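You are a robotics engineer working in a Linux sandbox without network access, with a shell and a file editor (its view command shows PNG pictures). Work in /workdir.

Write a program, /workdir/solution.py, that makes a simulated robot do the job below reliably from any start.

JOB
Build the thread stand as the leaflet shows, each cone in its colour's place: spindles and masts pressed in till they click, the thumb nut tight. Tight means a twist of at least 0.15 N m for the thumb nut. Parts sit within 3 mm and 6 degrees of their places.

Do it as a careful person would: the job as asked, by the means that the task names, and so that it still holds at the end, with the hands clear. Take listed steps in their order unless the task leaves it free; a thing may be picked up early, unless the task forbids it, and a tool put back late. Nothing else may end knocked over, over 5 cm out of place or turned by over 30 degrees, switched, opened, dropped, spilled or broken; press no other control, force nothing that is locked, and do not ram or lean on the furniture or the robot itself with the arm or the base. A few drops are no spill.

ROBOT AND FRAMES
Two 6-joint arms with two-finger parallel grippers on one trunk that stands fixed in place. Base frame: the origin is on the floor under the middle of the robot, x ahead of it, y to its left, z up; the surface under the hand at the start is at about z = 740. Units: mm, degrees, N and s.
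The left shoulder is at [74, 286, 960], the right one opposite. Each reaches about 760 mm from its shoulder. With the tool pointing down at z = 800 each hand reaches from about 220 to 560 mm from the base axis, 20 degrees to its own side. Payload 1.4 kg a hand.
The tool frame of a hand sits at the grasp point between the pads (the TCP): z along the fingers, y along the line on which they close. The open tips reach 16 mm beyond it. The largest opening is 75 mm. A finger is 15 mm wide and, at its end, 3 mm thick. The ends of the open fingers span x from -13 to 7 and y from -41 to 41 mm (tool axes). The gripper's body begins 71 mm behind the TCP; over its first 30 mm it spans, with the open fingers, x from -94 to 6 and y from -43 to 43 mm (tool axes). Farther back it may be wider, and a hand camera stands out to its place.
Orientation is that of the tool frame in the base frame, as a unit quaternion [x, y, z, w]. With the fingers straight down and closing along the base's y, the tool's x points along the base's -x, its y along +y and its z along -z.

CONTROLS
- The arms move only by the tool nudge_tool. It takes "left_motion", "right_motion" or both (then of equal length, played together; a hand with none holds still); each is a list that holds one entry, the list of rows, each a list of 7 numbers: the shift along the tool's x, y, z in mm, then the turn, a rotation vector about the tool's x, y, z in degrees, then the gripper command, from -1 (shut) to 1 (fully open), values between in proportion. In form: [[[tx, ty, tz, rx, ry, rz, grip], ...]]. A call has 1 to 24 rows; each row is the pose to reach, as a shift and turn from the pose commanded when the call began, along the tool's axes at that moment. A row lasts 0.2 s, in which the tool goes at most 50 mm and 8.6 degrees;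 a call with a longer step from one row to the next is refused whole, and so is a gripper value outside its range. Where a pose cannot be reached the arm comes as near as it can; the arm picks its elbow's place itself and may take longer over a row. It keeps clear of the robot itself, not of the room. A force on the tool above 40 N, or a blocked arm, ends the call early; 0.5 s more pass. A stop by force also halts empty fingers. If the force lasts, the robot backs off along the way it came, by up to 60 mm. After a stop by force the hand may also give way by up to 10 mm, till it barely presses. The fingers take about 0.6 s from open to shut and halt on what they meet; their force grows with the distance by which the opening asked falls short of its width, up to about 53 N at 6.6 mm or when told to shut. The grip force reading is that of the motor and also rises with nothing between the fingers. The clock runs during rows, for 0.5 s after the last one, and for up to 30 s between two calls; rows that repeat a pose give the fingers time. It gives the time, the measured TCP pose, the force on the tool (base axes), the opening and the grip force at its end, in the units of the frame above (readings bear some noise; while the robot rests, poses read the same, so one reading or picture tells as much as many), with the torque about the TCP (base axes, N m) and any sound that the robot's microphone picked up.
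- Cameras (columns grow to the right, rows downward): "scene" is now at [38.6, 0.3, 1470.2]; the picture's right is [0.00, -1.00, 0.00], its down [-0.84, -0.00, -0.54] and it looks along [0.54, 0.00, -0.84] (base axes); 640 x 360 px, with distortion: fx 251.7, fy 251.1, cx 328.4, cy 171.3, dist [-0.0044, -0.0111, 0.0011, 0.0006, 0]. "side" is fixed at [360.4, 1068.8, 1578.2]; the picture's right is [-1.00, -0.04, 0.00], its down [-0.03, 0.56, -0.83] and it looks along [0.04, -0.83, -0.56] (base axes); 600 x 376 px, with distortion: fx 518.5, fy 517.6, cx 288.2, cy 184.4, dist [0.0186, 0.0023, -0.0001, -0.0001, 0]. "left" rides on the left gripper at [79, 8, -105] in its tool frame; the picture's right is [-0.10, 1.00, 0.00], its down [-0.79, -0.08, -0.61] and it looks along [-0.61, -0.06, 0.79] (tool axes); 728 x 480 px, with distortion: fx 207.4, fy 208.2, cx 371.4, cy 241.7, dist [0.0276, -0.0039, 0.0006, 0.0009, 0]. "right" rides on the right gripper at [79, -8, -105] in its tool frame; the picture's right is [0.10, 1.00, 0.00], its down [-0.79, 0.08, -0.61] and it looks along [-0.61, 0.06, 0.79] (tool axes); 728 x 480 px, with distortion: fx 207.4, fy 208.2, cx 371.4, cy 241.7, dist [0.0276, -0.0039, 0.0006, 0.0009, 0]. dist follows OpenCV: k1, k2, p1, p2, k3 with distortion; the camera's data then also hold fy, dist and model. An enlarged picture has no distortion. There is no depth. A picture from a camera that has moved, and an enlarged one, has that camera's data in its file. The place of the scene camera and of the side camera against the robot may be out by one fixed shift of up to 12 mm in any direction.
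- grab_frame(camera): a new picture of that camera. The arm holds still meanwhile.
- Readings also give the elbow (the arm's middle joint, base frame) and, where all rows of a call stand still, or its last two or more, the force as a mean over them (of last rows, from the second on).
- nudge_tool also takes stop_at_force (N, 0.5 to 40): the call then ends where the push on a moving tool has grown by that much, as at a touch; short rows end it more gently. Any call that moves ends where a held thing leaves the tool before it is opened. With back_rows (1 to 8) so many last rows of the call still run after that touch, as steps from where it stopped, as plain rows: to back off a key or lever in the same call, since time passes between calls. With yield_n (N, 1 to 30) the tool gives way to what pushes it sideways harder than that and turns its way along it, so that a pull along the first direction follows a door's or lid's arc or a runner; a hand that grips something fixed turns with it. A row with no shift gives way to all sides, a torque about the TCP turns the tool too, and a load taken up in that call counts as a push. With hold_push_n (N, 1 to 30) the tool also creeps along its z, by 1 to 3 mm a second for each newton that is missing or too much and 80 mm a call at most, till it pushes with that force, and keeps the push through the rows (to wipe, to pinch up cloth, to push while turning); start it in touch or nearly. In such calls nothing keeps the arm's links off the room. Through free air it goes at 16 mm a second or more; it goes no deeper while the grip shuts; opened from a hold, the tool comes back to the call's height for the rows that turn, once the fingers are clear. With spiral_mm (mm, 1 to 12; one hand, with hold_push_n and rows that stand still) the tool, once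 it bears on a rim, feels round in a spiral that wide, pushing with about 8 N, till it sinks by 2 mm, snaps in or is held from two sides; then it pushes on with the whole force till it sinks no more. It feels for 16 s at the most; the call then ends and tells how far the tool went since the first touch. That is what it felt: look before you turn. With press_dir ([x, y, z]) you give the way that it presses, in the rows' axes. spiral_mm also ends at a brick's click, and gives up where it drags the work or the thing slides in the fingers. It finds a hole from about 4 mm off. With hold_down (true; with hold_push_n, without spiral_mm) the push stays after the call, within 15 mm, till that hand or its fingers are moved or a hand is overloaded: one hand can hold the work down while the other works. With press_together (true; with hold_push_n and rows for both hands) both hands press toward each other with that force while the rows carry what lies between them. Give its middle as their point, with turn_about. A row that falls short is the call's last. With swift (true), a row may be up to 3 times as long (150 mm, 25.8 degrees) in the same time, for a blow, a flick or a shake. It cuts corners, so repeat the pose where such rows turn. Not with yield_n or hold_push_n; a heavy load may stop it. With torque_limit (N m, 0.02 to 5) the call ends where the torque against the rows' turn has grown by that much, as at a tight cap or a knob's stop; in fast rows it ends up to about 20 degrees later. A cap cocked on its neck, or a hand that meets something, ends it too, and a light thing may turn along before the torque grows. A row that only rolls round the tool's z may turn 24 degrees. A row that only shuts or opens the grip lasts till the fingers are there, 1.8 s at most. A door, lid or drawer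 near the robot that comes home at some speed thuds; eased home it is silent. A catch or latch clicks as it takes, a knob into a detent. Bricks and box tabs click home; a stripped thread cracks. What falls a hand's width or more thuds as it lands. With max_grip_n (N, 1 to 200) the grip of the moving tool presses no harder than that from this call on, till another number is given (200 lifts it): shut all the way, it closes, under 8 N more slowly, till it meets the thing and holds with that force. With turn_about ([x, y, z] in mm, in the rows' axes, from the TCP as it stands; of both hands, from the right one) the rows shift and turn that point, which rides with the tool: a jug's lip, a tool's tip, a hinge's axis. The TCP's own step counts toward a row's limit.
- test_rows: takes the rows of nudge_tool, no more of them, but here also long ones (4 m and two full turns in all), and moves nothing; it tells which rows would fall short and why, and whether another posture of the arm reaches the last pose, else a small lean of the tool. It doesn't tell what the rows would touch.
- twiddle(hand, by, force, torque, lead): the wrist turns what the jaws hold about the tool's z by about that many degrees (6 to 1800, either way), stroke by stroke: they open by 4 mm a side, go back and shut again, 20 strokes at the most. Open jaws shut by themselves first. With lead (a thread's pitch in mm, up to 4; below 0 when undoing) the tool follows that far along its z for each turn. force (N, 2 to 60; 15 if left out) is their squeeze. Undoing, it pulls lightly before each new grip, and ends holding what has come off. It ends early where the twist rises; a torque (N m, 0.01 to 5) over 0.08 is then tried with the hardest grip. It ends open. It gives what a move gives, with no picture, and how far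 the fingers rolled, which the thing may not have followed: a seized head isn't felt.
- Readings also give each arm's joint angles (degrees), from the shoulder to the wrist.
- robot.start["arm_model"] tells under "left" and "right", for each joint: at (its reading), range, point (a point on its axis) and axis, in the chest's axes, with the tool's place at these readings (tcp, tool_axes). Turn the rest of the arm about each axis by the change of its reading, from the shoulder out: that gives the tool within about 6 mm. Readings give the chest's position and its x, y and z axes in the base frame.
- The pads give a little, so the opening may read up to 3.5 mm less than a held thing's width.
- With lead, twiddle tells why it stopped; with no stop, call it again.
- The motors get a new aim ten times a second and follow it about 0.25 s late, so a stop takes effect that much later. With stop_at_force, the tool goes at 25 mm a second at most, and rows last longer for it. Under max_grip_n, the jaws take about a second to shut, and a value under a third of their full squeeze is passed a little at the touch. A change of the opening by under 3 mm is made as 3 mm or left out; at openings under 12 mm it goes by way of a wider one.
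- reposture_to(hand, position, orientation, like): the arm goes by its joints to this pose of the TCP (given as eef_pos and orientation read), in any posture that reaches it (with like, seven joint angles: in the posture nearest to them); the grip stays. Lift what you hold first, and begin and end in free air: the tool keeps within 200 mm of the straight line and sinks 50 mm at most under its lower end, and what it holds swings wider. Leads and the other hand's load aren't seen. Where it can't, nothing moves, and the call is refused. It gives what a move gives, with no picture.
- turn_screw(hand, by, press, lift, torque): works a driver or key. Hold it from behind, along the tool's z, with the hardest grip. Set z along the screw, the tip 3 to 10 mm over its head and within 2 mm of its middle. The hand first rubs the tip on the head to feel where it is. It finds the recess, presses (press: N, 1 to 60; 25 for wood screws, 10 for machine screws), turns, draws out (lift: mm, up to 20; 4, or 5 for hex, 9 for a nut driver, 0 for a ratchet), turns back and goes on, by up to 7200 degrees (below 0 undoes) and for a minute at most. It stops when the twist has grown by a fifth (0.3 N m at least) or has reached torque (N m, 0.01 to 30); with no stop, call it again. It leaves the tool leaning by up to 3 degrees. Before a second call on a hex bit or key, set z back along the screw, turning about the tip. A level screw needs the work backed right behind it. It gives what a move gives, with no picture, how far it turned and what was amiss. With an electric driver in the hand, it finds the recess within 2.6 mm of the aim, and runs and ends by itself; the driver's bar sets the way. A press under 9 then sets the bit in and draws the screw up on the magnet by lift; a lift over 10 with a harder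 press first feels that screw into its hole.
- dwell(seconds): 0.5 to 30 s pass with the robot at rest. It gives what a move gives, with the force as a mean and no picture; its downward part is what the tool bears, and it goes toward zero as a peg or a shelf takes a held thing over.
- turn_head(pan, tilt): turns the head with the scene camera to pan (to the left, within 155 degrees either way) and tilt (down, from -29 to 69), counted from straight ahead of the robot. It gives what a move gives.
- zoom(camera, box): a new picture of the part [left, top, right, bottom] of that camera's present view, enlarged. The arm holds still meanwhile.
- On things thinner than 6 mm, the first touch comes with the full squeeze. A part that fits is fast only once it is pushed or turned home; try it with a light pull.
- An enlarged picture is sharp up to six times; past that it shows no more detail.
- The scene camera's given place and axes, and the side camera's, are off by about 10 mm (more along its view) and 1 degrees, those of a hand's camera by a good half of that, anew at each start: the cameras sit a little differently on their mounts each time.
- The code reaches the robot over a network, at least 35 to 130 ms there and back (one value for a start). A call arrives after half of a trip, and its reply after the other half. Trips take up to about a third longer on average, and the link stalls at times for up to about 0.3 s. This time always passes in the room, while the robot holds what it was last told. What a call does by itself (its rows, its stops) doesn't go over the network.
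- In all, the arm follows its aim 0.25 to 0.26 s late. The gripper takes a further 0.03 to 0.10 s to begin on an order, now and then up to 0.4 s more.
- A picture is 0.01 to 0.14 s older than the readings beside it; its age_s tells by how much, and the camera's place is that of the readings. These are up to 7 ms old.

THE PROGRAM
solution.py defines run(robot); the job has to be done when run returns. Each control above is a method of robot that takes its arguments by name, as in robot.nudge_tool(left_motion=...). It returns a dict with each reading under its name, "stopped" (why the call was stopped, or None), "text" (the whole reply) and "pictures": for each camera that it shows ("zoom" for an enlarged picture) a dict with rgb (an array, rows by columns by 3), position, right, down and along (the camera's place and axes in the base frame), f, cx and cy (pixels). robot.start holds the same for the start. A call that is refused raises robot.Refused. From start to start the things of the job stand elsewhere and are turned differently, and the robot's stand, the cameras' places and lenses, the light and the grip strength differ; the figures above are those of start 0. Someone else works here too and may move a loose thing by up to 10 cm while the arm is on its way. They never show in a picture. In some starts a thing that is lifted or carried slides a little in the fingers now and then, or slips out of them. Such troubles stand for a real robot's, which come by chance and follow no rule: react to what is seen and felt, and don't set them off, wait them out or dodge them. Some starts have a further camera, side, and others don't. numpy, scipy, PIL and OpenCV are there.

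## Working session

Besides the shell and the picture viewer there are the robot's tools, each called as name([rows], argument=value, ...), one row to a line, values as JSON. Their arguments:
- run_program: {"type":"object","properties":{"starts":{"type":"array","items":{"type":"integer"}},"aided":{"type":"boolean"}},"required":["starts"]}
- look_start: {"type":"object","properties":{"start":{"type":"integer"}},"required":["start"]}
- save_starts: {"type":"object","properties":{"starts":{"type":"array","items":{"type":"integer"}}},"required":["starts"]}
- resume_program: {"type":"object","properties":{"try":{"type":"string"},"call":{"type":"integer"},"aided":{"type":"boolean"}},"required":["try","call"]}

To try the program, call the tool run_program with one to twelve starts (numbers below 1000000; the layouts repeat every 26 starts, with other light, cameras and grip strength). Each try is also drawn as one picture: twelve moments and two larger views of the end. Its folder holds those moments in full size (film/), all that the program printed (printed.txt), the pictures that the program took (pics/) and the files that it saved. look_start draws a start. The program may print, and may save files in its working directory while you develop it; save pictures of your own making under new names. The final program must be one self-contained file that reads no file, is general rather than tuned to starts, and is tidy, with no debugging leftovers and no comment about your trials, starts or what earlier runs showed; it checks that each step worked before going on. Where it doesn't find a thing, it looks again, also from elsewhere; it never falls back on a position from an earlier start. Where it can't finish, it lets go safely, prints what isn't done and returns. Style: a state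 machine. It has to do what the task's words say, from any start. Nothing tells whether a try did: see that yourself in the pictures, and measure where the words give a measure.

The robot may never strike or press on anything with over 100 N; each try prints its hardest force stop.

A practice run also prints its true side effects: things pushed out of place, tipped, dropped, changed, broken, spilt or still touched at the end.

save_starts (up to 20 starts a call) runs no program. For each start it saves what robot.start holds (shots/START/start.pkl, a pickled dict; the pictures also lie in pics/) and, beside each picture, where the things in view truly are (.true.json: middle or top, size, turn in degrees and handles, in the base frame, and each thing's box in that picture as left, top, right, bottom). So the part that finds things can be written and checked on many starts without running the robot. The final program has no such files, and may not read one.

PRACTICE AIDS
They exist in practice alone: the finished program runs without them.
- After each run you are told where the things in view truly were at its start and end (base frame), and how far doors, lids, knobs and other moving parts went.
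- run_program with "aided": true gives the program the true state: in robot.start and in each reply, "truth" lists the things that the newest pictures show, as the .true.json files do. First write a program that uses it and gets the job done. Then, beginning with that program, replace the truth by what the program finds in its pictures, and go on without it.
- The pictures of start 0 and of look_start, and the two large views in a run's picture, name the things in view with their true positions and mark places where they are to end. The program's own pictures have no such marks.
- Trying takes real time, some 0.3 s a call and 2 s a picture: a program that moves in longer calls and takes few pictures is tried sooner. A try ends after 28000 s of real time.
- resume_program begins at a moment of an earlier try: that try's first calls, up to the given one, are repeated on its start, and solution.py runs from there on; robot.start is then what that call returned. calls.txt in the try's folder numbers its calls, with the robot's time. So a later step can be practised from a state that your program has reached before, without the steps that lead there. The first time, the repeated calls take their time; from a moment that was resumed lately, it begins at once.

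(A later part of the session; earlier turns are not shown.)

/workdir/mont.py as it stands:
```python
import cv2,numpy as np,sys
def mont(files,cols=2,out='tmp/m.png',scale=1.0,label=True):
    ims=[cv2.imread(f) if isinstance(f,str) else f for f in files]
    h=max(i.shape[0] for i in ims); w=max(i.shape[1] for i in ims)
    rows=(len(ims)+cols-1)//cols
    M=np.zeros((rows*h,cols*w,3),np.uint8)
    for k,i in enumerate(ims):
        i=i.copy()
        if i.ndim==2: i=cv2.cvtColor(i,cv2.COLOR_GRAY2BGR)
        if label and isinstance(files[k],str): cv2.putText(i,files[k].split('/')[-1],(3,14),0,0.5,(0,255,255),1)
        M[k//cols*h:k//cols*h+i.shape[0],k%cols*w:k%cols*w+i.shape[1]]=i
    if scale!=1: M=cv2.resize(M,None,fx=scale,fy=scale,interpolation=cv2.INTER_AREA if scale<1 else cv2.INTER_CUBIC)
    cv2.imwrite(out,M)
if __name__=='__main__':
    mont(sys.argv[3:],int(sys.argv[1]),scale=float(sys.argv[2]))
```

```bash
cd /workdir; t(){ grep -E "^\[($2)\]" runs/030_start$1/say.txt | grep -v "spot" | cut -c1-${3:-150}; echo; }; grep -E "nut|STATE screw|screwing" runs/030_start63/say.txt | grep -v spot | cut -c1-150 | sed -n 1,40p; t 63 '73[0-1]';  grep -E "nut|STATE screw|screwing" runs/030_start66/say.txt | grep -v spot | cut -c1-150 | sed -n 8,26p; t 66 630
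```

```text
[564] MOVE nut [ 380.61 -118.58  748.76] 2 r p38 az39 d0 $1.1 -> seat r p37 az21 d0 $1.2
[566] measured nut [0.84, 0.85] 0
[566] fit152 nut sup 0.84/136 nut[0.0 0.0 0.0 0.0 0.0 0.0]
[566] grip nut r p38 az39 d0 $1.1 shift [ 0.14 -1.89  0.54  1.32  0.49 -0.26]
[572] measured nut [0.92, 0.9, 0.23, 0.18] 0
[572] fit153 nut sup 0.92/76 nut[0.0 0.0 0.0 0.0 0.0 0.0]
[578] measured nut [0.88, 0.84, 0.28, 0.3] 0
[578] fit155 nut sup 0.88/154 nut[0.0 0.0 0.0 0.0 0.0 0.0] 0.86 0.90
[590] measured nut [0.8, 0.8] 0
[590] fit157 nut sup 0.80/138 nut[0.0 0.0 0.0 0.0 0.0 0.0]
[590] SEATED nut True [-0.43  0.03  5.87] 0.2 yaw -20.1 1093.5 None
[590] STATE screw tries 0 t 1093.5
[591] screwing right 15 37.5 -30.0
[594] measured nut [0.91, 0.92] 0
[594] fit159 nut sup 0.91/112 nut[0.0 0.0 0.0 0.0 0.0 0.0]
[594] nut height 5.56 [-0.46 -0.08] 1105.0
[620] measured nut [0.79, 0.78] 0
[620] fit161 nut sup 0.79/112 nut[0.0 0.0 0.0 0.0 0.0 0.0]
[620] nut height 4.58 [-0.21  0.56] 1157.3
[642] measured nut [0.78, 0.74] 0
[642] fit163 nut sup 0.78/76 nut[0.0 0.0 0.0 0.0 0.0 0.0]
[642] nut height 4.25 [-0.36  0.58] 1203.0
[664] measured nut [0.66, 0.65] 0
[664] fit165 nut sup 0.66/104 nut[0.0 0.0 0.0 0.0 0.0 0.0]
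[664] nut height 3.62 [-0.41  0.59] 1249.1
[686] measured nut [0.79, 0.88] 1
[686] fit167 nut sup 0.88/36 nut[0.0 0.0 0.0 0.0 0.0 0.0]
[686] nut height 2.4 [0.2  0.43] 1294.8
[708] measured nut [0.67, 0.69] 0
[708] fit169 nut sup 0.67/47 nut[0.0 0.0 0.0 0.0 0.0 0.0]
[708] nut height 1.52 [0.13 0.31] 1340.7
[731] measured nut [0.07, 0.25] 1
[731] fit171 nut sup 0.25/33 nut[0.0 0.0 0.0 0.0 0.0 0.0]
[731] TROUBLE Setback('the nut cannot be made out on its stud')
[750] STATE screw tries 1 t 1398.6
[750] screwing right 15 37.5 -30.0
[753] measured nut [0.82, 0.81] 0
[753] fit173 nut sup 0.82/101 nut[0.0 0.0 0.0 0.0 0.0 0.0]
[753] nut height 0.47 [ 0.02 -0.03] 1410.2
[731] fit170 locate sup 0.85/440 lens[-0.0 0.1 -0.1 0.0 0.0 0.0] base[0.0 -0.2 0.0 0.0 -0.0 -0.0] guide[-0.3 -0.5 0.1 -0.0 2.6 -1.4]
[731] measured nut [0.07, 0.25] 1
[731] fit171 nut sup 0.25/33 nut[0.0 0.0 0.0 0.0 0.0 0.0]
[731] TROUBLE Setback('the nut cannot be made out on its stud')
[731] STATE recover tries 1 t 1388.0

[500] fit145 nut sup 0.81/134 nut[0.0 0.0 0.0 0.0 0.0 0.0] 0.83 0.77
[515] measured nut [0.8, 0.79] 0
[515] fit147 nut sup 0.80/133 nut[0.0 0.0 0.0 0.0 0.0 0.0]
[515] SEATED nut True [-0.68 -0.08  6.36] 0.2 yaw 69.2 981.4 None
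[515] STATE screw tries 0 t 981.4
[516] screwing right 15 40.0 -32.5
[519] measured nut [0.84, 0.86] 0
[519] fit149 nut sup 0.84/112 nut[0.0 0.0 0.0 0.0 0.0 0.0]
[519] nut height 5.86 [-0.53  0.07] 993.3
[542] measured nut [0.93, 0.84] 0
[542] fit151 nut sup 0.93/30 nut[0.0 0.0 0.0 0.0 0.0 0.0]
[542] nut height 4.04 [-0.39  0.25] 1040.0
[564] measured nut [0.94, 0.95] 0
[564] fit153 nut sup 0.94/28 nut[0.0 0.0 0.0 0.0 0.0 0.0]
[564] nut height 3.05 [-0.36  0.3 ] 1083.3
[586] measured nut [0.79, 0.76] 0
[586] fit155 nut sup 0.79/28 nut[0.0 0.0 0.0 0.0 0.0 0.0]
[586] nut height 2.52 [-0.42  0.23] 1127.5
[608] measured nut [0.57, 0.56] 0
[630] fit158 locate sup 0.85/487 lens[0.0 0.1 -0.0 0.0 -0.0 0.0] base[0.0 -2.0 0.0 0.0 0.0 1.7] guide[-0.3 -0.2 0.4 0.2 -0.0 -0.6]
[630] measured nut [0.0, 0.0] 0
[630] fit159 nut sup 0.00/0 nut[0.0 0.0 0.0 0.0 0.0 0.0]
[630] TROUBLE Setback('the nut cannot be made out on its stud')
[630] STATE recover tries 1 t 1216.1
```

```bash
cd /workdir; python3 mont.py 3 0.5 runs/030_start63/ov/{159_0*,167_0*,171_0*} runs/030_start66/ov/{149_0*,155_0*,159_0*}; grep -E "fit15[0-8] locate" runs/030_start66/say.txt | cut -c1-150;  grep -h "^\[.*screwing" runs/030*/say.txt; grep -h -E "twists" runs/030*/say.txt | cut -c1-120 | grep drag
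```

```text
[542] fit150 locate sup 0.86/399 lens[0.1 -0.0 0.6 0.0 -0.1 -0.0] base[0.5 1.8 -0.0 -0.0 0.0 -0.6] guide[-0.3 -0.1 -0.2 0.3 -0.4 0.5]
[564] fit152 locate sup 0.83/408 lens[0.0 -0.0 -0.0 0.0 -0.0 -0.0] base[-0.3 0.7 0.0 -0.0 -0.0 -0.2] guide[-0.2 -0.1 -0.1 0.3 -0.4 0.8]
[586] fit154 locate sup 0.85/401 lens[0.0 0.1 0.2 0.0 -0.0 0.0] base[0.4 -0.4 -0.0 -0.0 0.0 -0.0] guide[-0.2 -0.1 0.3 0.3 -0.5 0.8]
[608] fit156 locate sup 0.85/456 lens[0.0 -0.0 0.3 0.0 -0.0 -0.0] base[-0.0 0.3 -0.0 -0.0 0.0 0.1] guide[-0.3 -0.1 0.4 0.2 -0.5 1.0]
[630] fit158 locate sup 0.85/487 lens[0.0 0.1 -0.0 0.0 -0.0 0.0] base[0.0 -2.0 0.0 0.0 0.0 1.7] guide[-0.3 -0.2 0.4 0.2 -0.0 -0.6]
[553] screwing right 35 70.5 -25.5
[578] screwing right 35 76.75 -19.25
[544] screwing right 35 74.25 -21.75
[591] screwing right 15 37.5 -30.0
[750] screwing right 15 37.5 -30.0
[516] screwing right 15 40.0 -32.5
[649] screwing right 20 42.5 -27.5
[545] screwing right 25 35.0 -37.5
[758] screwing right 35 75.0 -17.5
[501] screwing right 35 69.25 -26.75
[662] screwing left 35 5.0 -65.0
[581] screwing right 30 42.5 -37.5
[583] screwing right 20 35.0 -30.0
[703] twists 42.0 [-0.05  0.15  0.31  0.35] drag 0.05
[723] twists 32.0 [0.05 0.15 0.29 0.26 0.36] drag 0.05
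[676] twists 32.0 [0.15 0.23 0.33 0.3 ] drag 0.05
[797] twists 42.0 [ 0.08 -0.03  0.3   0.32] drag 0.06
[714] twists 42.0 [ 0.17 -0.04  0.09  0.36  0.29] drag 0.03
[699] twists 37.0 [0.06 0.19 0.58] drag 0.04
[890] twists 32.0 [0.04 0.05 0.13 0.19 0.3  0.3 ] drag 0.06
[624] twists 32.0 [0.13 0.23 0.42] drag 0.03
[833] twists 32.0 [0.12 0.05 0.21 0.24 0.36 0.32] drag 0.02
[725] twists 37.0 [0.27 0.25 0.15 0.05 0.27] drag 0.03
[791] twists 47.0 [-0.1   0.32  0.58] drag 0.06
```

View /workdir/tmp/m.png

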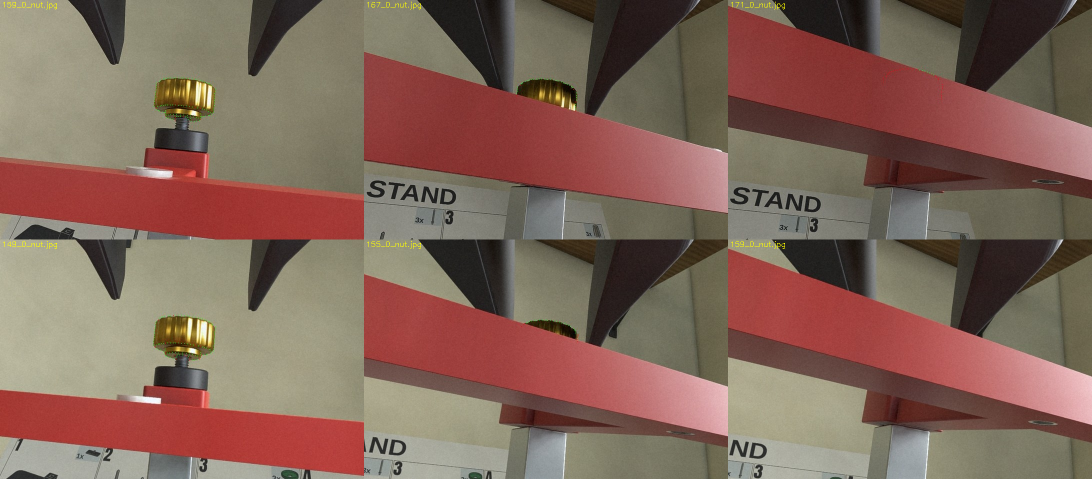

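```bash
cd /workdir; ls; wc -l src/*.py; ls runs | tail -20
```

```text
__pycache__
build.py
bundle.py
data.py
dg.sh
dims.py
ed.py
exp.py
geo.py
kin0.py
lib.py
mont.py
off.py
ov.py
pics
plot.py
refit.py
replay.py
runs
say.txt
shots
solution.py
src
start0
t1.py
t10.py
t11.py
t12.py
t13.py
t14.py
t15.py
t16.py
t17.py
t2.py
t3.py
t4.py
t5.py
t6.py
t7.py
t8.py
t9.py
tmp
tplan.py
truth.py
tsurvey.py
    18 src/00_head.py
   115 src/10_math.py
   191 src/20_shape.py
   156 src/25_parts.py
   226 src/30_vision.py
   138 src/40_kinematics.py
   296 src/45_robot.py
   218 src/50_world.py
   262 src/55_plan.py
   297 src/57_survey.py
    81 src/58_search.py
   341 src/60_steps.py
   120 src/65_nut.py
   221 src/70_machine.py
   128 src/95_dev.py
  2808 total
027_start65
028_start64
029_start58
029_start59
029_start61
029_start63
029_start66
029_start67
030_start55
030_start60
030_start61
030_start63
030_start66
030_start68
030_start69
030_start71
030_start73
030_start74
030_start76
030_start77
```

```bash
cd /workdir; cat src/60_steps.py
```

```text
# ---------------------------------------------------------------- handling

class Lost(Setback):
    """A part is not where it was thought to be."""

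    def __init__(self, part, why='is not where it was last seen'):
        super().__init__(f'the {part.name} {why}')
        self.part = part


EASY_REACH = 597.0
FLEX, RAKE_PLAY = 0.4, 6.0
RESTING = (spread((4, 4, 2.5), (3, 3, 4)), spread((9, 9, 4), (7, 7, 10)))
SEATED = (spread((1.2, 1.2, 3), (2, 2, 1.5)), spread((2, 2, 12), (4, 4, 5)))


def nearest_tool(part, pose, grip, like):
    """The tool's pose with this grip on the part at this pose, spun as its symmetry allows to be most like another."""
    kind = KINDS[part.kind]
    tools = pose @ (spin(np.arange(360.0)) if kind.round else kind.spins) @ grip
    return tools[np.argmax((tools[:, :3, :3] * like[:3, :3]).sum((1, 2)))]


def clasp(arm):
    """Sets the load squarely between the fingers; returns the doubts that remain, as it may slide and pivot there."""
    part, tool = arm.load, arm.tool.pose
    ideal = nearest_tool(part, part.pose, arm.hold, tool)
    slid = inv(tool) @ ideal
    kept = frame(about(1, rotvec(slid[:3, :3])[1]), slid[:3, 3] * (1, 0, 1))
    part.pose = tool @ kept @ inv(ideal) @ part.pose
    R, rock = tool[:3, :3], 2.0 if KINDS[part.kind].round else 0.4
    G = np.block([[R, np.cross(R.T, part.at - tool[:3, 3]).T * np.pi / 180], [0 * R, R]])
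    spun = np.r_[0, 0, 0, part.axis] * 4 * (part.kind == 'holder')
    return [G @ spread((slide, 0.7, slide), (rock, pivot, rock)) @ G.T + np.outer(spun, spun)
            for slide, pivot in ((2, 3), (6, 10))]


def measure(world, views, part, doubts):
    """Corrects a part's pose by the views and tells whether they show it.

    It is sought close to where it is expected, then more widely, and a held part also lower down, where it may have slid.
    """
    close, wide = doubts
    slides = (10, 20) if any(arm.load is part for arm in world.arms) else ()
    before, found = part.local, []
    for slide, stages in [(0, [close]), (0, [wide, close])] + [(slide, [close]) for slide in slides]:
        part.local = before
        part.pose = moved(part.pose, -EZ * slide)
        for doubt in stages:
            world.gauge(views, part, doubt, 0.0)
        support, count = world.fit(views, [part], {part: close}).support()
        found.append((count * (support - (0.41 if found else 0.35)), support * (count >= 12), part.local))
    _, support, pose = max(found, key=by_score)
    say('measured', part.kind, [round(f[1], 2) for f in found], int(np.argmax([f[0] for f in found])))  #DEV
    part.local = pose  #DEV
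    dev_fit(part.kind, world.fit(views, [part], {part: close}))  #DEV
    part.local = pose if support >= 0.5 else before
    return support >= 0.5


def sight(world, part, arms, points, doubts):
    """Pictures of the points by these arms correct the cameras' poses and the part's."""
    views = [arm.camera.closeup(points, 25) for arm in arms]
    dev_sight(world, part, arms, doubts)  #DEV
    if not world.locate(views):
        world.locate([arm.camera.whole() for arm in arms] + views)
    return measure(world, views, part, doubts)


def come_near(world, reach):
    """Takes the open hand to where its approach begins."""
    reach.arm.set_gap(reach.gap)
    world.approach(reach.arm, moved(reach.tool, reach.standoff))


def close_on(body, reach):
    """Brings the open hand round a body that has just been sighted, and grips it."""
    arm = reach.arm
    tool = nearest_tool(body, body.pose, reach.grip, reach.tool)
    off = change(reach.tool, tool)
    say('grip', body.kind, desc(reach), 'shift', off)  #DEV
    if norm(off[:3]) > 10 or norm(off[3:]) > 10:
        raise Setback(f'the {body.kind} lies otherwise than planned for')
    arm.way_out = moved(tool, reach.standoff)
    near = moved(tool, reach.standoff * 0.6)
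    arm.follow(np.vstack([arm.line(near), arm.line(tool, near)]), 14.0)
    arm.settle(tool, within=1.3, tries=3)
    arm.shut(KINDS[body.kind].force)
    say('gap', arm.gap, 'miss', change(tool, arm.tool.pose))  #DEV
    if not -5 < arm.gap - reach.width < 4.5:
        arm.open(reach.gap)
        raise Setback(f'the grip on the {body.kind} missed')


def take(world, move):
    """Looks at the part from close by, grips it and lifts it."""
    part, arm = move.part, move.taking.arm
    come_near(world, move.taking)
    if not sight(world, part, [arm], part.corners, RESTING):
        raise Lost(part)
    close_on(part, move.taking)
    part.attach(arm.eye)
    part.sunk, arm.load, arm.hold = 0.0, part, move.taking.grip
    arm.way_out = moved(arm.tool.pose, move.source.rise)
    arm.withdraw()


class Descent:
    """The way of a held part straight down to its place (a Body)."""

    def __init__(self, world, place, reach):
        self.world, self.place, self.reach = world, place, reach
        self.arm, self.part = reach.arm, reach.arm.load
        self.kind = KINDS[self.part.kind]

    @property
    def height(self):
        return self.part.at[2] - self.place.at[2]

    def tool_at(self, height):
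        grip = inv(self.part.pose) @ self.arm.tool.pose
        return nearest_tool(self.part, moved(self.place.pose, EZ * height), grip, self.reach.tool)

    def hover(self, height):
        """Carries the part to this height over its place; where there is room, it comes from above."""
        world, arm = self.world, self.arm
        above = self.tool_at(height + 15)
        q = arm.model.solve(above)
        if norm(change(arm.tool.pose, above)[:2]) > 10 and slack(q) > 3 and world.room_at(arm, q)[0] > 5:
            world.approach(arm, above)
        world.approach(arm, self.tool_at(height))

    def line_up(self):
        """Lines the part up by sight, just over the hole or the pin that it goes on."""
        world, arm, kind, part = self.world, self.arm, self.kind, self.part
        self.hover(kind.lead + 10)
        entry = apply(self.place.pose, [(0, 0, kind.lead + z) for z in (1, 3, 5)])
        eyes, ahead = [arm], unit((entry[0] - arm.eye.at) * (1, 1, 0))
        flanks = part.at - 2 * EZ + np.outer((-11, 11), ahead)
        if kind.within < 1.8 and world.watch(world.other(arm), np.vstack([entry, flanks]), across=ahead):
            eyes.append(world.other(arm))
        for _ in range(3):
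            if not sight(world, part, eyes, np.vstack([entry, part.corners]), clasp(arm)):
                raise Setback(f'the {part.name} cannot be made out in the hand')
            off = change(arm.tool.pose, self.tool_at(kind.lead + 2.5))
            arm.way_out = self.tool_at(kind.lead + 10)
            arm.settle(self.tool_at(kind.lead + 2.5), part.at, kind.within * 0.7, 5)
            say('aligned', len(eyes), off, change(self.place.pose, part.pose))  #DEV
            if norm(off[:2]) < 6 and norm(off[3:]) < 4:
                break
        world.park(world.other(arm))

    def push(self, heights, force, offsets=None, twists=None):
        """A row for each height, with a straight downward force and, if given, sideways offsets and twists."""
        arm, count = self.arm, len(heights)
        offsets = np.zeros((count, 3)) if offsets is None else offsets
        twists = np.zeros(count) if twists is None else twists
        tool, pivot = self.tool_at(0), self.place.at
        poses = [moved(turned(tool, EZ * t, pivot), EZ * h + d) for h, d, t in zip(heights, offsets, twists)]
        arm.drive(arm.model.solve(np.array(poses)), arm.strain(arm.q, offsets * 0.08 - EZ * force, self.part.at))
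        say('push', force, round(heights[-1], 1), norm(offsets, axis=1).max().round(1), change(self.place.pose, self.part.pose), arm.read('ft_force'))  #DEV

    def circle(self, inner, outer):
        t = np.linspace(0, 1, 23)
        radius = inner + (outer - inner) * t
        twists = 0 * t if self.kind.round else radius * np.sin(t * 2 * np.pi)
        self.push(np.full(len(t), self.height), 1.5, heading(t * 1080) * radius[:, None], twists)

    def feel(self, level, near):
        """Works the part down to this height with a light push, circling ever wider where it sticks too high."""
        radii, start = [0, 2, 3.5, 5], self.height
        stuck = 0
        while self.height > level + 0.4 and stuck < len(radii):
            before = self.height
            if stuck:
                self.circle(*radii[stuck - 1:stuck + 1])
            else:
                step = min(np.clip(start - before, 3, 22), max(before - level - 3, 0.5))
                self.push(np.linspace(before, before - step, int(step / 5) + 3), 0.9)
            stuck = 0 if before - self.height > 2 else stuck + 1
            if stuck and self.height < level + near:
                break
        return self.height < level + near

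    def press(self, snapped):
        """Pushes harder and harder till the part snaps in."""
        arm, posture, point = self.arm, self.arm.q, self.part.at
        self.world.base_play = BASE_PUSHED
        with contextlib.suppress(Setback):
            for force in (8, 13, 18, 23, 28, 33):
                if not snapped():
                    arm.lean(posture, -EZ * force, point)
                    say('press', force, arm.read('ft_force'), change(self.place.pose, self.part.pose))  #DEV
        arm.lean(posture, -EZ * 0.5, point)
        return snapped()

    def insert(self):
        """Lines the part up and lowers it home; the hand still holds it afterwards."""
        arm, kind, heard = self.arm, self.kind, len(self.arm.link.heard)

        def snapped():
            return any('snap' in sound or 'click' in sound for sound in arm.link.heard[heard:])

        self.line_up()
        arm.glide(self.tool_at(kind.lead - 2.5), 3.0, free=False)
        if kind.free < kind.lead - 5:
            arm.glide(self.tool_at(max(kind.free, self.reach.drop)), 10.0, free=False)
        say('glided', change(self.place.pose, self.part.pose))  #DEV
        home = self.feel(max(self.reach.drop, kind.level), kind.near) and (not kind.snaps or self.press(snapped))
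        arm.relax()
        if not home:
            self.world.base_play = BASE_PUSHED
            raise Setback(f'the {self.part.name} does not go into its place')

    def put_down(self):
        """Sets the part down gently."""
        self.hover(20)
        seen = sight(self.world, self.part, [self.arm], self.part.corners, clasp(self.arm))
        self.arm.way_out = self.tool_at(20)
        self.arm.settle(self.tool_at(4 + self.reach.drop if seen else 10), self.part.at, 2.0, 2)
        self.push(np.linspace(self.height, (self.reach.drop or -1.5) if seen else 6, 5), 0.8)
        self.arm.relax()

    def release(self, height=0.0):
        """Lets the part go; it is taken to rest this high over its place, spun as it was held."""
        arm, part = self.arm, self.part
        spun = bearing((inv(self.place.pose) @ part.pose)[:3, 0])
        spun -= 0 if self.kind.round else wrap(spun, 360 / len(self.kind.spins))
        part.attach(None)
        part.pose = moved(self.place.pose @ spin(spun), EZ * height)
        arm.load, arm.way_out = None, moved(arm.tool.pose, self.reach.standoff)
        arm.open(self.reach.gap)
        arm.withdraw()


def new_target(world, move, start_afresh):
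    """Finds a way to put down the held part as it now sits in the fingers: in its seat, or in a spare place."""
    seated = move.seat and seat_site(world, move.part, move.seat).best()
    if start_afresh or not seated:
        for site in sorted(spare_sites(world, move.part), key=lambda site: site.price.min()):
            if site.best():
                move.target, move.putting, move.seat = site, site.best(), None
                return
    move.putting = seated or move.putting


def rakes(world, arm, dish):
    """Free ways on which the arm can draw the dish nearer, the best first, each with the tool's pose at its start."""
    outward, distance = bearing(dish.at - arm.root), norm((dish.at - arm.root)[:2])
    others = [b for b in world.things() if b is not dish and (b is not world.mat or dish.at[2] < MAT_TOP - 4)]
    ways = heading(outward + 180 + np.arange(-60, 61, 15))[:, None] * np.arange(4, 52, 2)[:, None]
    free = np.cumprod([clearance(dish.at + level(circle(29), 5) + line[:, None], 0.0, others) > 1 for line in ways], axis=1)
    gain = free * (distance - norm((dish.at + ways - arm.root)[..., :2], axis=2) - 0.3 * norm(ways, axis=2))
    azimuth, pitch, roll, inset = grid(outward + np.array([-8, 0, 8]), range(25, 46, 5), range(-90, 91, 15), (12, 17, 22))
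    R = aimed(azimuth, pitch, roll)
    tips = np.array([(x, y, 15.6) for x in (-5, 6.3) for y in (-2.2, 2.2)]) @ R.transpose(0, 2, 1)
    lowest = tips[np.arange(len(R)), tips[..., 2].argmin(1)]
    for line in [k for k in np.argsort(-gain.max(1)) if gain[k].max() > 2]:
        way = ways[line, gain[line].argmax()]
        tools = frame(R, dish.at + np.outer(inset, unit(way)) + EZ * 5 - lowest)
        stroke = way + unit(way) * RAKE_PLAY
        q = arm.model.solve(np.stack([moved(tools, d) for d in (EZ * 30, EZ * 0, stroke / 2, stroke)]))
        room = slack(q).min(0)
        price = 20 / (np.maximum(room, 0) + 3) + (roll / 90) ** 2 + ((inset - 14) / 6) ** 2 + (45 - pitch) / 15
        for k in np.argsort(price):
            if room[k] > 0 and world.room_at(arm, q[:, k], 0, but=[dish]).min() > 2:
                yield way, tools[k]


def rake(world, dish):
    """Draws a dish nearer that lies too far off for a grip, with the shut fingers in it."""
    arm = min(world.arms, key=lambda arm: norm(arm.root - dish.at))
    world.park(world.other(arm))
    way, tool = next(rakes(world, arm, dish), (None, None))
    if way is None:
        raise Lost(dish, 'is out of reach')
    arm.set_gap(40)
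    world.approach(arm, moved(tool, EZ * 30))
    planned, stroke = dish.at, way + unit(way) * RAKE_PLAY
    if not sight(world, dish, [arm], dish.corners, RESTING):
        raise Lost(dish)
    tool = moved(tool, dish.at - planned)
    say('rake', way, tool[:3, :3].ravel(), dish.at - planned)  #DEV
    arm.open(0.0)
    arm.settle(moved(tool, EZ * 12), within=2.0, tries=3)
    arm.way_out = moved(tool, stroke / 2 + EZ * 30)
    for goal in (tool, moved(tool, stroke)):
        path = arm.paced(np.vstack([arm.q, arm.line(goal)]), 4.0)
        arm.drive(path, arm.strain(path[-1], -EZ * 2.0, dish.at))
        say('raked', change(goal, arm.tool.pose), arm.read('ft_force'))  #DEV
    dish.pose = moved(dish.pose, way)
    arm.way_out = moved(arm.tool.pose, EZ * 35 - unit(way) * 4)
    arm.withdraw()


def base_shift(world):
    """The shift that brings the top of the mast within easy reach of an arm; None if it is so already."""
    base = world.base
    ways = np.transpose(grid(range(0, -41, -5), range(-30, 31, 10), 0))
    ways = ways[norm(ways, axis=1) <= 41]
    masts = apply(base.pose, (SOCKET_X, 0, 0)) + np.vstack([np.zeros(3), ways])
    distances = np.array([norm((masts - arm.root)[:, :2], axis=1) for arm in world.arms])
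    say('mast distance', distances[:, 0])  #DEV
    if distances[:, 0].min() < EASY_REACH + 16:
        return None
    stock = np.mean([body.at for body in world.fixtures] or [base.at], axis=0)
    distance = distances[np.argmin(distances[:, 0] + [norm(arm.root - stock) / 10 for arm in world.arms])]
    rim = apply(base.pose, base.shape.edges[::8, :3] * (1, 1, 0) + (0, 0, 5))
    others = [b for b in world.things() if b not in (base, world.mat)]
    room = np.min([clearance(rim + ways[:, None] * share, 0.0, others) for share in (0.5, 1)], axis=0)
    price = np.maximum(distance[1:] - EASY_REACH, 0) + np.maximum(22 - room, 0) * 0.6 + np.abs(ways) @ (0.05, 0.15, 0)
    way = ways[np.argmin(np.where(room > 4, price, np.inf))]
    return way if way.any() else None


def draw_base(world, way):
    """Slides the empty base along the mat by its socket."""
    base = world.base
    reach = Site(world, base, base.pose).best()
    if not reach:
        raise Setback('the base cannot be gripped')
    arm, corners = reach.arm, apply(base.pose, base.shape.tips)
    come_near(world, reach)
    world.locate([arm.camera.closeup(corners, 20)])
    close_on(base, reach)
    start, pose, force, gone = arm.tool.pose, base.pose, 5.0, 0.0
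    world.base_play = spread((6, 6, 0.01), (0.01, 0.01, 4))
    while gone < norm(way) - 3 and force < 25:
        goal = arm.model.solve(moved(start, unit(way) * min(gone + 5, norm(way))))
        arm.lean(goal, unit(way) * force, arm.tool.at)
        before, gone = gone, (arm.tool.at - start[:3, 3]) @ unit(way) - FLEX * force
        force += 2.0 * (gone - before < 3)
        say('draw', force, gone, change(start, arm.tool.pose), arm.read('ft_force'))  #DEV
    arm.relax()
    arm.relax()
    base.pose = moved(pose, (arm.tool.at - start[:3, 3]) * (1, 1, 0))
    arm.way_out = moved(arm.tool.pose, reach.standoff)
    arm.open(reach.gap)
    arm.withdraw()
    if not world.locate([arm.camera.whole()]):
        raise Setback('the base is not where it was drawn to')
```

```bash
cd /workdir; cat src/70_machine.py src/65_nut.py
```

```text
# ---------------------------------------------------------------- the state machine

PATIENCE = 16


class Job:
    """Each state is a method that does its work, checks it and returns the next state; a setback leads to `recover`."""

    def __init__(self, robot):
        self.world = World(Link(robot))
        self.seats = []
        self.uncalibrated = list(self.world.arms)
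        self.move = None
        self.fallback = self.orient
        self.surveyed = self.base_drawn = self.tight = False
        self.progress = self.tries = 0
        self.trouble = None

    def run(self, state):
        while state:
            dev_state(self, state)  #DEV
            try:
                state = state()
            except Exception as trouble:
                dev_trouble(trouble)  #DEV
                self.trouble = trouble
                self.tries += 1
                state = self.recover if self.tries < PATIENCE else self.give_up

    def open_seats(self):
        """The empty places of the first step that is not complete."""
        filled = [part.seat for part in self.world.fitted()]
        empty = [seat for seat in self.seats if seat not in filled]
        return [seat for seat in empty if seat.step == empty[0].step]

    def wanted(self):
        return [part for name in dict.fromkeys(s.name for s in self.open_seats()) for part in self.world.loose(name)]

    def park(self):
        for arm in self.world.arms:
            self.world.park(arm)

    def orient(self):
        world = self.world
        self.park()
        survey(world, aim_head(world, (0, 8, -8)[self.tries % 3]))
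        self.seats = [Seat(k, name, place, world.base) for k, step in enumerate(LEAFLET) for name, place in step]
        self.surveyed = True
        return self.calibrate

    def calibrate(self):
        self.fallback = self.calibrate
        while self.uncalibrated:
            calibrate(self.world, self.uncalibrated[0])
            self.uncalibrated.pop(0)
        return self.choose

    def survey(self):
        self.fallback = self.survey
        self.park()
        survey(self.world, self.world.head.mosaic(OVERVIEW))
        self.surveyed = True
        return self.choose

    def search(self):
        self.fallback = self.survey
        name = self.open_seats()[0].name
        if not search(self.world, name):
            self.tries += 4
            raise Setback(f'no {name} was found')
        return self.choose

    def choose(self):
        world, seats = self.world, self.open_seats()
        self.fallback = self.choose
        if not seats:
            return self.finish if self.tight else self.screw
        if not self.surveyed and not (self.wanted() and undisturbed(world)):
            return self.survey
        if not self.wanted():
            return self.search
        if not self.base_drawn and not world.fitted():
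            return self.draw_base
        self.tries += 1
        if self.tries > PATIENCE:
            return self.give_up
        self.move = next(filter(None, (plan(world, self.wanted(), seat) for seat in seats)), None)
        return self.take if self.move else self.make_room

    def draw_base(self):
        way = base_shift(self.world) if self.tries < 3 else None
        if way is not None:
            self.fallback, self.surveyed = self.survey, False
            draw_base(self.world, way)
        self.base_drawn = True
        return self.choose

    def make_room(self):
        """No wanted part can be gripped: a neighbour has to go first, or the part must come nearer."""
        self.fallback, self.surveyed = self.survey, False
        parts = self.wanted()
        self.move = plan_clearing(self.world, parts)
        if self.move:
            return self.take
        if parts[0].kind != 'dish':
            raise Lost(parts[0], 'cannot be gripped where it seems to lie')
        rake(self.world, parts[0])
        return self.survey

    def take(self):
        self.fallback, self.surveyed = self.choose, False
        say('MOVE', self.move.part.name, self.move.part.at, round(angle(self.move.part.axis, EZ)), desc(self.move.taking), '->', 'seat' if self.move.seat else self.move.target.pose[:3, 3], desc(self.move.putting))  #DEV
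        take(self.world, self.move)
        return self.carry

    def carry(self):
        """Sees how the part sits in the fingers, and plans anew if that is not as meant."""
        move = self.move
        arm, part = move.taking.arm, move.part
        seen = measure(self.world, [arm.camera.closeup(part.corners, 25)], part, clasp(arm))
        slid = change(nearest_tool(part, part.pose, move.putting.grip, arm.tool.pose), arm.tool.pose)
        say('in hand', seen, slid, arm.gap)  #DEV
        move.attempts += 1
        if move.attempts > 2 or norm(slid[:3]) > 5 or norm(slid[3:]) > 6 or not seen:
            patience = 8 if KINDS[part.kind].snaps else 3 if seen else 1
            new_target(self.world, move, start_afresh=move.attempts > patience)
        return self.insert if move.seat else self.stage

    def stage(self):
        part = self.move.part
        descent = Descent(self.world, Body(part.kind, self.move.target.pose), self.move.putting)
        descent.put_down()
        descent.release()
        part.onward = self.move.onward
        if not sight(self.world, part, [descent.arm], part.corners, RESTING):
            raise Lost(part)
        return self.choose

    def insert(self):
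        descent = Descent(self.world, self.move.seat, self.move.putting)
        descent.insert()
        self.fallback = self.check
        descent.release(descent.kind.proud)
        return self.check

    def check(self):
        """Looks whether the part sits in its place; if it does not, it is taken again."""
        world, part, seat = self.world, self.move.part, self.move.seat
        kind, nominal = KINDS[part.kind], inv(seat.pose) @ part.pose
        self.fallback = self.choose
        seen = sight(world, part, [self.move.taking.arm], part.corners, SEATED)
        off = part.at - seat.at
        say('SEATED', part.name, seen, off, round(angle(part.axis, EZ), 1), 'yaw', round(bearing((inv(seat.pose) @ part.pose)[:3, 0]), 1), world.link.reading['time'], dev_truth(part))  #DEV
        if kind.snaps:
            part.pose = seat.pose @ nominal
        elif norm(off[:2]) > 4.5 or off[2] > kind.proud + 2 or angle(part.axis, EZ) > (8 if kind.proud else 3.5):
            part.sunk = max(kind.lead - off[2], 0)
            raise Setback(f'the {part.name} does not sit in its place')
        part.attach(world.base)
        part.seat = seat
        if len(world.fitted()) > self.progress:
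            self.progress, self.tries = len(world.fitted()), 0
        return self.choose if seen else self.survey

    def screw(self):
        self.fallback = self.survey
        screwing = Screwing(self.world, next(part for part in self.world.fitted() if part.kind == 'nut'))
        screwing.begin()
        screwing.run_down()
        screwing.tighten()
        self.tight = True
        screwing.end()
        return self.survey

    def recover(self):
        """Frees the hands, sees what they still hold, and picks the work up again."""
        world, trouble = self.world, self.trouble
        world.link.call('dwell', seconds=1.0)
        if isinstance(trouble, Lost) and trouble.part in world.parts:
            world.parts.remove(trouble.part)
            world.phantoms.append(trouble.part)
            self.fallback = self.survey
        for arm in world.arms:
            if arm.load and arm.gap < max(0.4 * self.move.taking.width, self.move.taking.width - 14):
                world.parts.remove(arm.load)
                arm.load, self.fallback = None, self.survey
            if not arm.load and arm.grip == -1:
                arm.open(opening(arm.gap))
            arm.withdraw()
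        return self.carry if any(arm.load for arm in world.arms) else self.fallback

    def finish(self):
        self.park()
        print('The thread stand is built and its nut is tight.')

    def give_up(self):
        """Puts down what is held, clears the hands away and tells what is left to do."""
        for arm in self.world.arms:
                if arm.load:
                    move = self.move
                    move.target, move.putting, move.seat = move.source, move.taking, None
                    arm.withdraw()
                    new_target(self.world, move, start_afresh=True)
                    self.stage()
                arm.load = None
                arm.open(opening(arm.gap))
                arm.withdraw()
                self.world.park(arm)
        undone = [name for step in LEAFLET for name, _ in step]
        for part in self.world.fitted():
            undone.remove(part.name)
        print(f'Stopped because {self.trouble or "the work made no headway"}.')
        print(f'Not fitted: {", ".join(undone) or "nothing"}. The nut is {"tight" if self.tight else "not tight"}.')


def run(robot):
    if dev_run(robot): return  #DEV
    job = Job(robot)
    job.run(job.orient)
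# ---------------------------------------------------------------- the thumb nut

THREAD_LEAD = 1.0
STROKE, STROKE_GAP = 96.0, 33.0
TIGHT = 0.26


class Screwing:
    """No hand reaches the nut from above, so an arm swings round it in strokes, with the fingers aslant."""

    def __init__(self, world, nut):
        self.world, self.nut = world, nut
        self.drag = []
        for arm in world.arms:
            world.park(arm)
        _, self.arm, self.pitch, self.first, self.last = max(self.sweeps(), key=by_score, default=[None] * 5)
        if not self.arm:
            raise Setback('no arm can turn the nut')
        self.azimuth = self.first
        say('screwing', self.arm.name, self.pitch, self.first, self.last)  #DEV

    @property
    def height(self):
        return self.nut.at[2] - self.nut.seat.at[2]

    def tools(self, azimuths, pitch, height):
        R = aimed(azimuths, pitch)
        return frame(R, self.nut.seat.at + EZ * (10.5 + height) - R @ np.array([1.0, 0, 6]))

    def sweeps(self):
        """The free arcs of each arm round the nut, with their worth."""
        azimuths = np.arange(-100, 100, 2.5)
        stud = [p for p in self.world.fitted() if p.kind in ('silver mast', 'collar', 'nut')]
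        for arm, pitch in itertools.product(self.world.arms, (35, 30, 25, 20, 15)):
            free = np.ones(len(azimuths), bool)
            for height in (-1, 6):
                q = arm.model.solve(self.tools(azimuths, pitch, height))
                free &= (slack(q) > 3) & (np.nan_to_num(q[:, 2]) > 31)
                if free.any():
                    free[free] = self.world.room_at(arm, q[free], STROKE_GAP, but=stud) > 5
            for run in np.split(np.flatnonzero(free), np.flatnonzero(np.diff(np.flatnonzero(free)) > 1) + 1):
                if len(run) > 20:
                    span, middle = min(np.ptp(azimuths[run]), STROKE), azimuths[run].mean()
                    yield span + 0.5 * pitch, arm, pitch, middle + span / 2, middle - span / 2

    def look(self):
        if not sight(self.world, self.nut, [self.arm], apply(self.nut.seat.pose, [(0, 0, -18), (0, 0, 30)]),
                     [spread((0.4, 0.4, 1.5), 0.4), spread((1, 1, 4), 2)]):
            raise Setback('the nut cannot be made out on its stud')
        say('nut height', round(self.height, 2), change(self.nut.seat.pose, self.nut.pose)[:2], self.arm.link.reading['time'])  #DEV

    def begin(self):
        """Brings the open fingers round the nut."""
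        arm, middle = self.arm, (self.first + self.last) / 2
        tool = self.tools(middle, self.pitch, self.height)
        come_near(self.world, Reach(arm, None, 25.0, opening(25.0), tool, -40 * tool[:3, 2]))
        self.look()
        tool = self.tools(middle, self.pitch, self.height)
        arm.way_out = moved(tool, -40 * tool[:3, 2])
        arm.settle(tool, within=1.2, tries=3)
        self.azimuth = middle

    def swing(self, azimuth, pace, push=0.0):
        arm = self.arm
        azimuths = np.linspace(self.azimuth, azimuth, int(abs(azimuth - self.azimuth) / pace) + 2)[1:]
        tools = self.tools(azimuths, self.pitch, max(self.height, 0))
        path = arm.model.solve(tools)
        arm.way_out = moved(tools[len(tools) // 2], 30 * EZ)
        self.azimuth = azimuth
        arm.drive(path, np.array([arm.strain(q, -EZ * push, self.nut.at) for q in path]))
        return float(arm.read('torque')[2])

    def grip(self, force):
        """Swings back with open fingers and grips anew."""
        arm = self.arm
        arm.open(STROKE_GAP)
        self.swing(self.first, 7.5)
        arm.settle(self.tools(self.first, self.pitch, max(self.height, 0)), within=2.0, tries=2)
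        arm.shut(force)
        if not 19 < arm.gap < 28:
            raise Setback('the grip on the nut missed')

    def run_down(self):
        """Turns the nut with a light grip till it is down on the collar."""
        advance = THREAD_LEAD * (self.first - self.last) / 360
        stalls = 0
        while self.height > 0.7 and stalls < (1 if self.height < 2.5 else 4):
            before, count = self.height, int(np.clip(self.height / advance - 1, 2, 5))
            for _ in range(count):
                self.grip(12 + 3 * stalls)
                self.drag.append(self.swing(self.last, 7.5, push=0.5 + stalls))
                self.nut.pose = moved(self.nut.pose, -EZ * advance * 0.8)
            self.arm.open(STROKE_GAP)
            self.look()
            stalls += before - self.height < 0.25 * advance * count
        say('drag', np.array(self.drag))  #DEV
        if self.height > 2.5:
            raise Setback('the nut does not go down its thread')

    def tighten(self):
        """Turns on in small steps till the twist is enough; the grip slips before the thread can suffer."""
        drag, force = (np.median(self.drag) if self.drag else 0.06), 32.0
        for _ in range(14):
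            self.grip(force)
            twists = []
            for azimuth in np.arange(self.first - 10, self.last, -10):
                twists.append(self.swing(azimuth, 3.0) - drag)
                if sum(twist > TIGHT for twist in twists) > 1 or twists[-1] > TIGHT + 0.1:
                    say('twists', force, np.array(twists), 'drag', drag)  #DEV
                    return
            say('twists', force, np.array(twists))  #DEV
            force = min(force + 5 * (max(twists) > TIGHT / 2), 50)
        raise Setback('the nut does not get tight')

    def end(self):
        arm = self.arm
        arm.relax()
        arm.open(opening(25.0))
        arm.way_out = moved(arm.tool.pose, -45 * arm.tool.axis)
        arm.withdraw()
```

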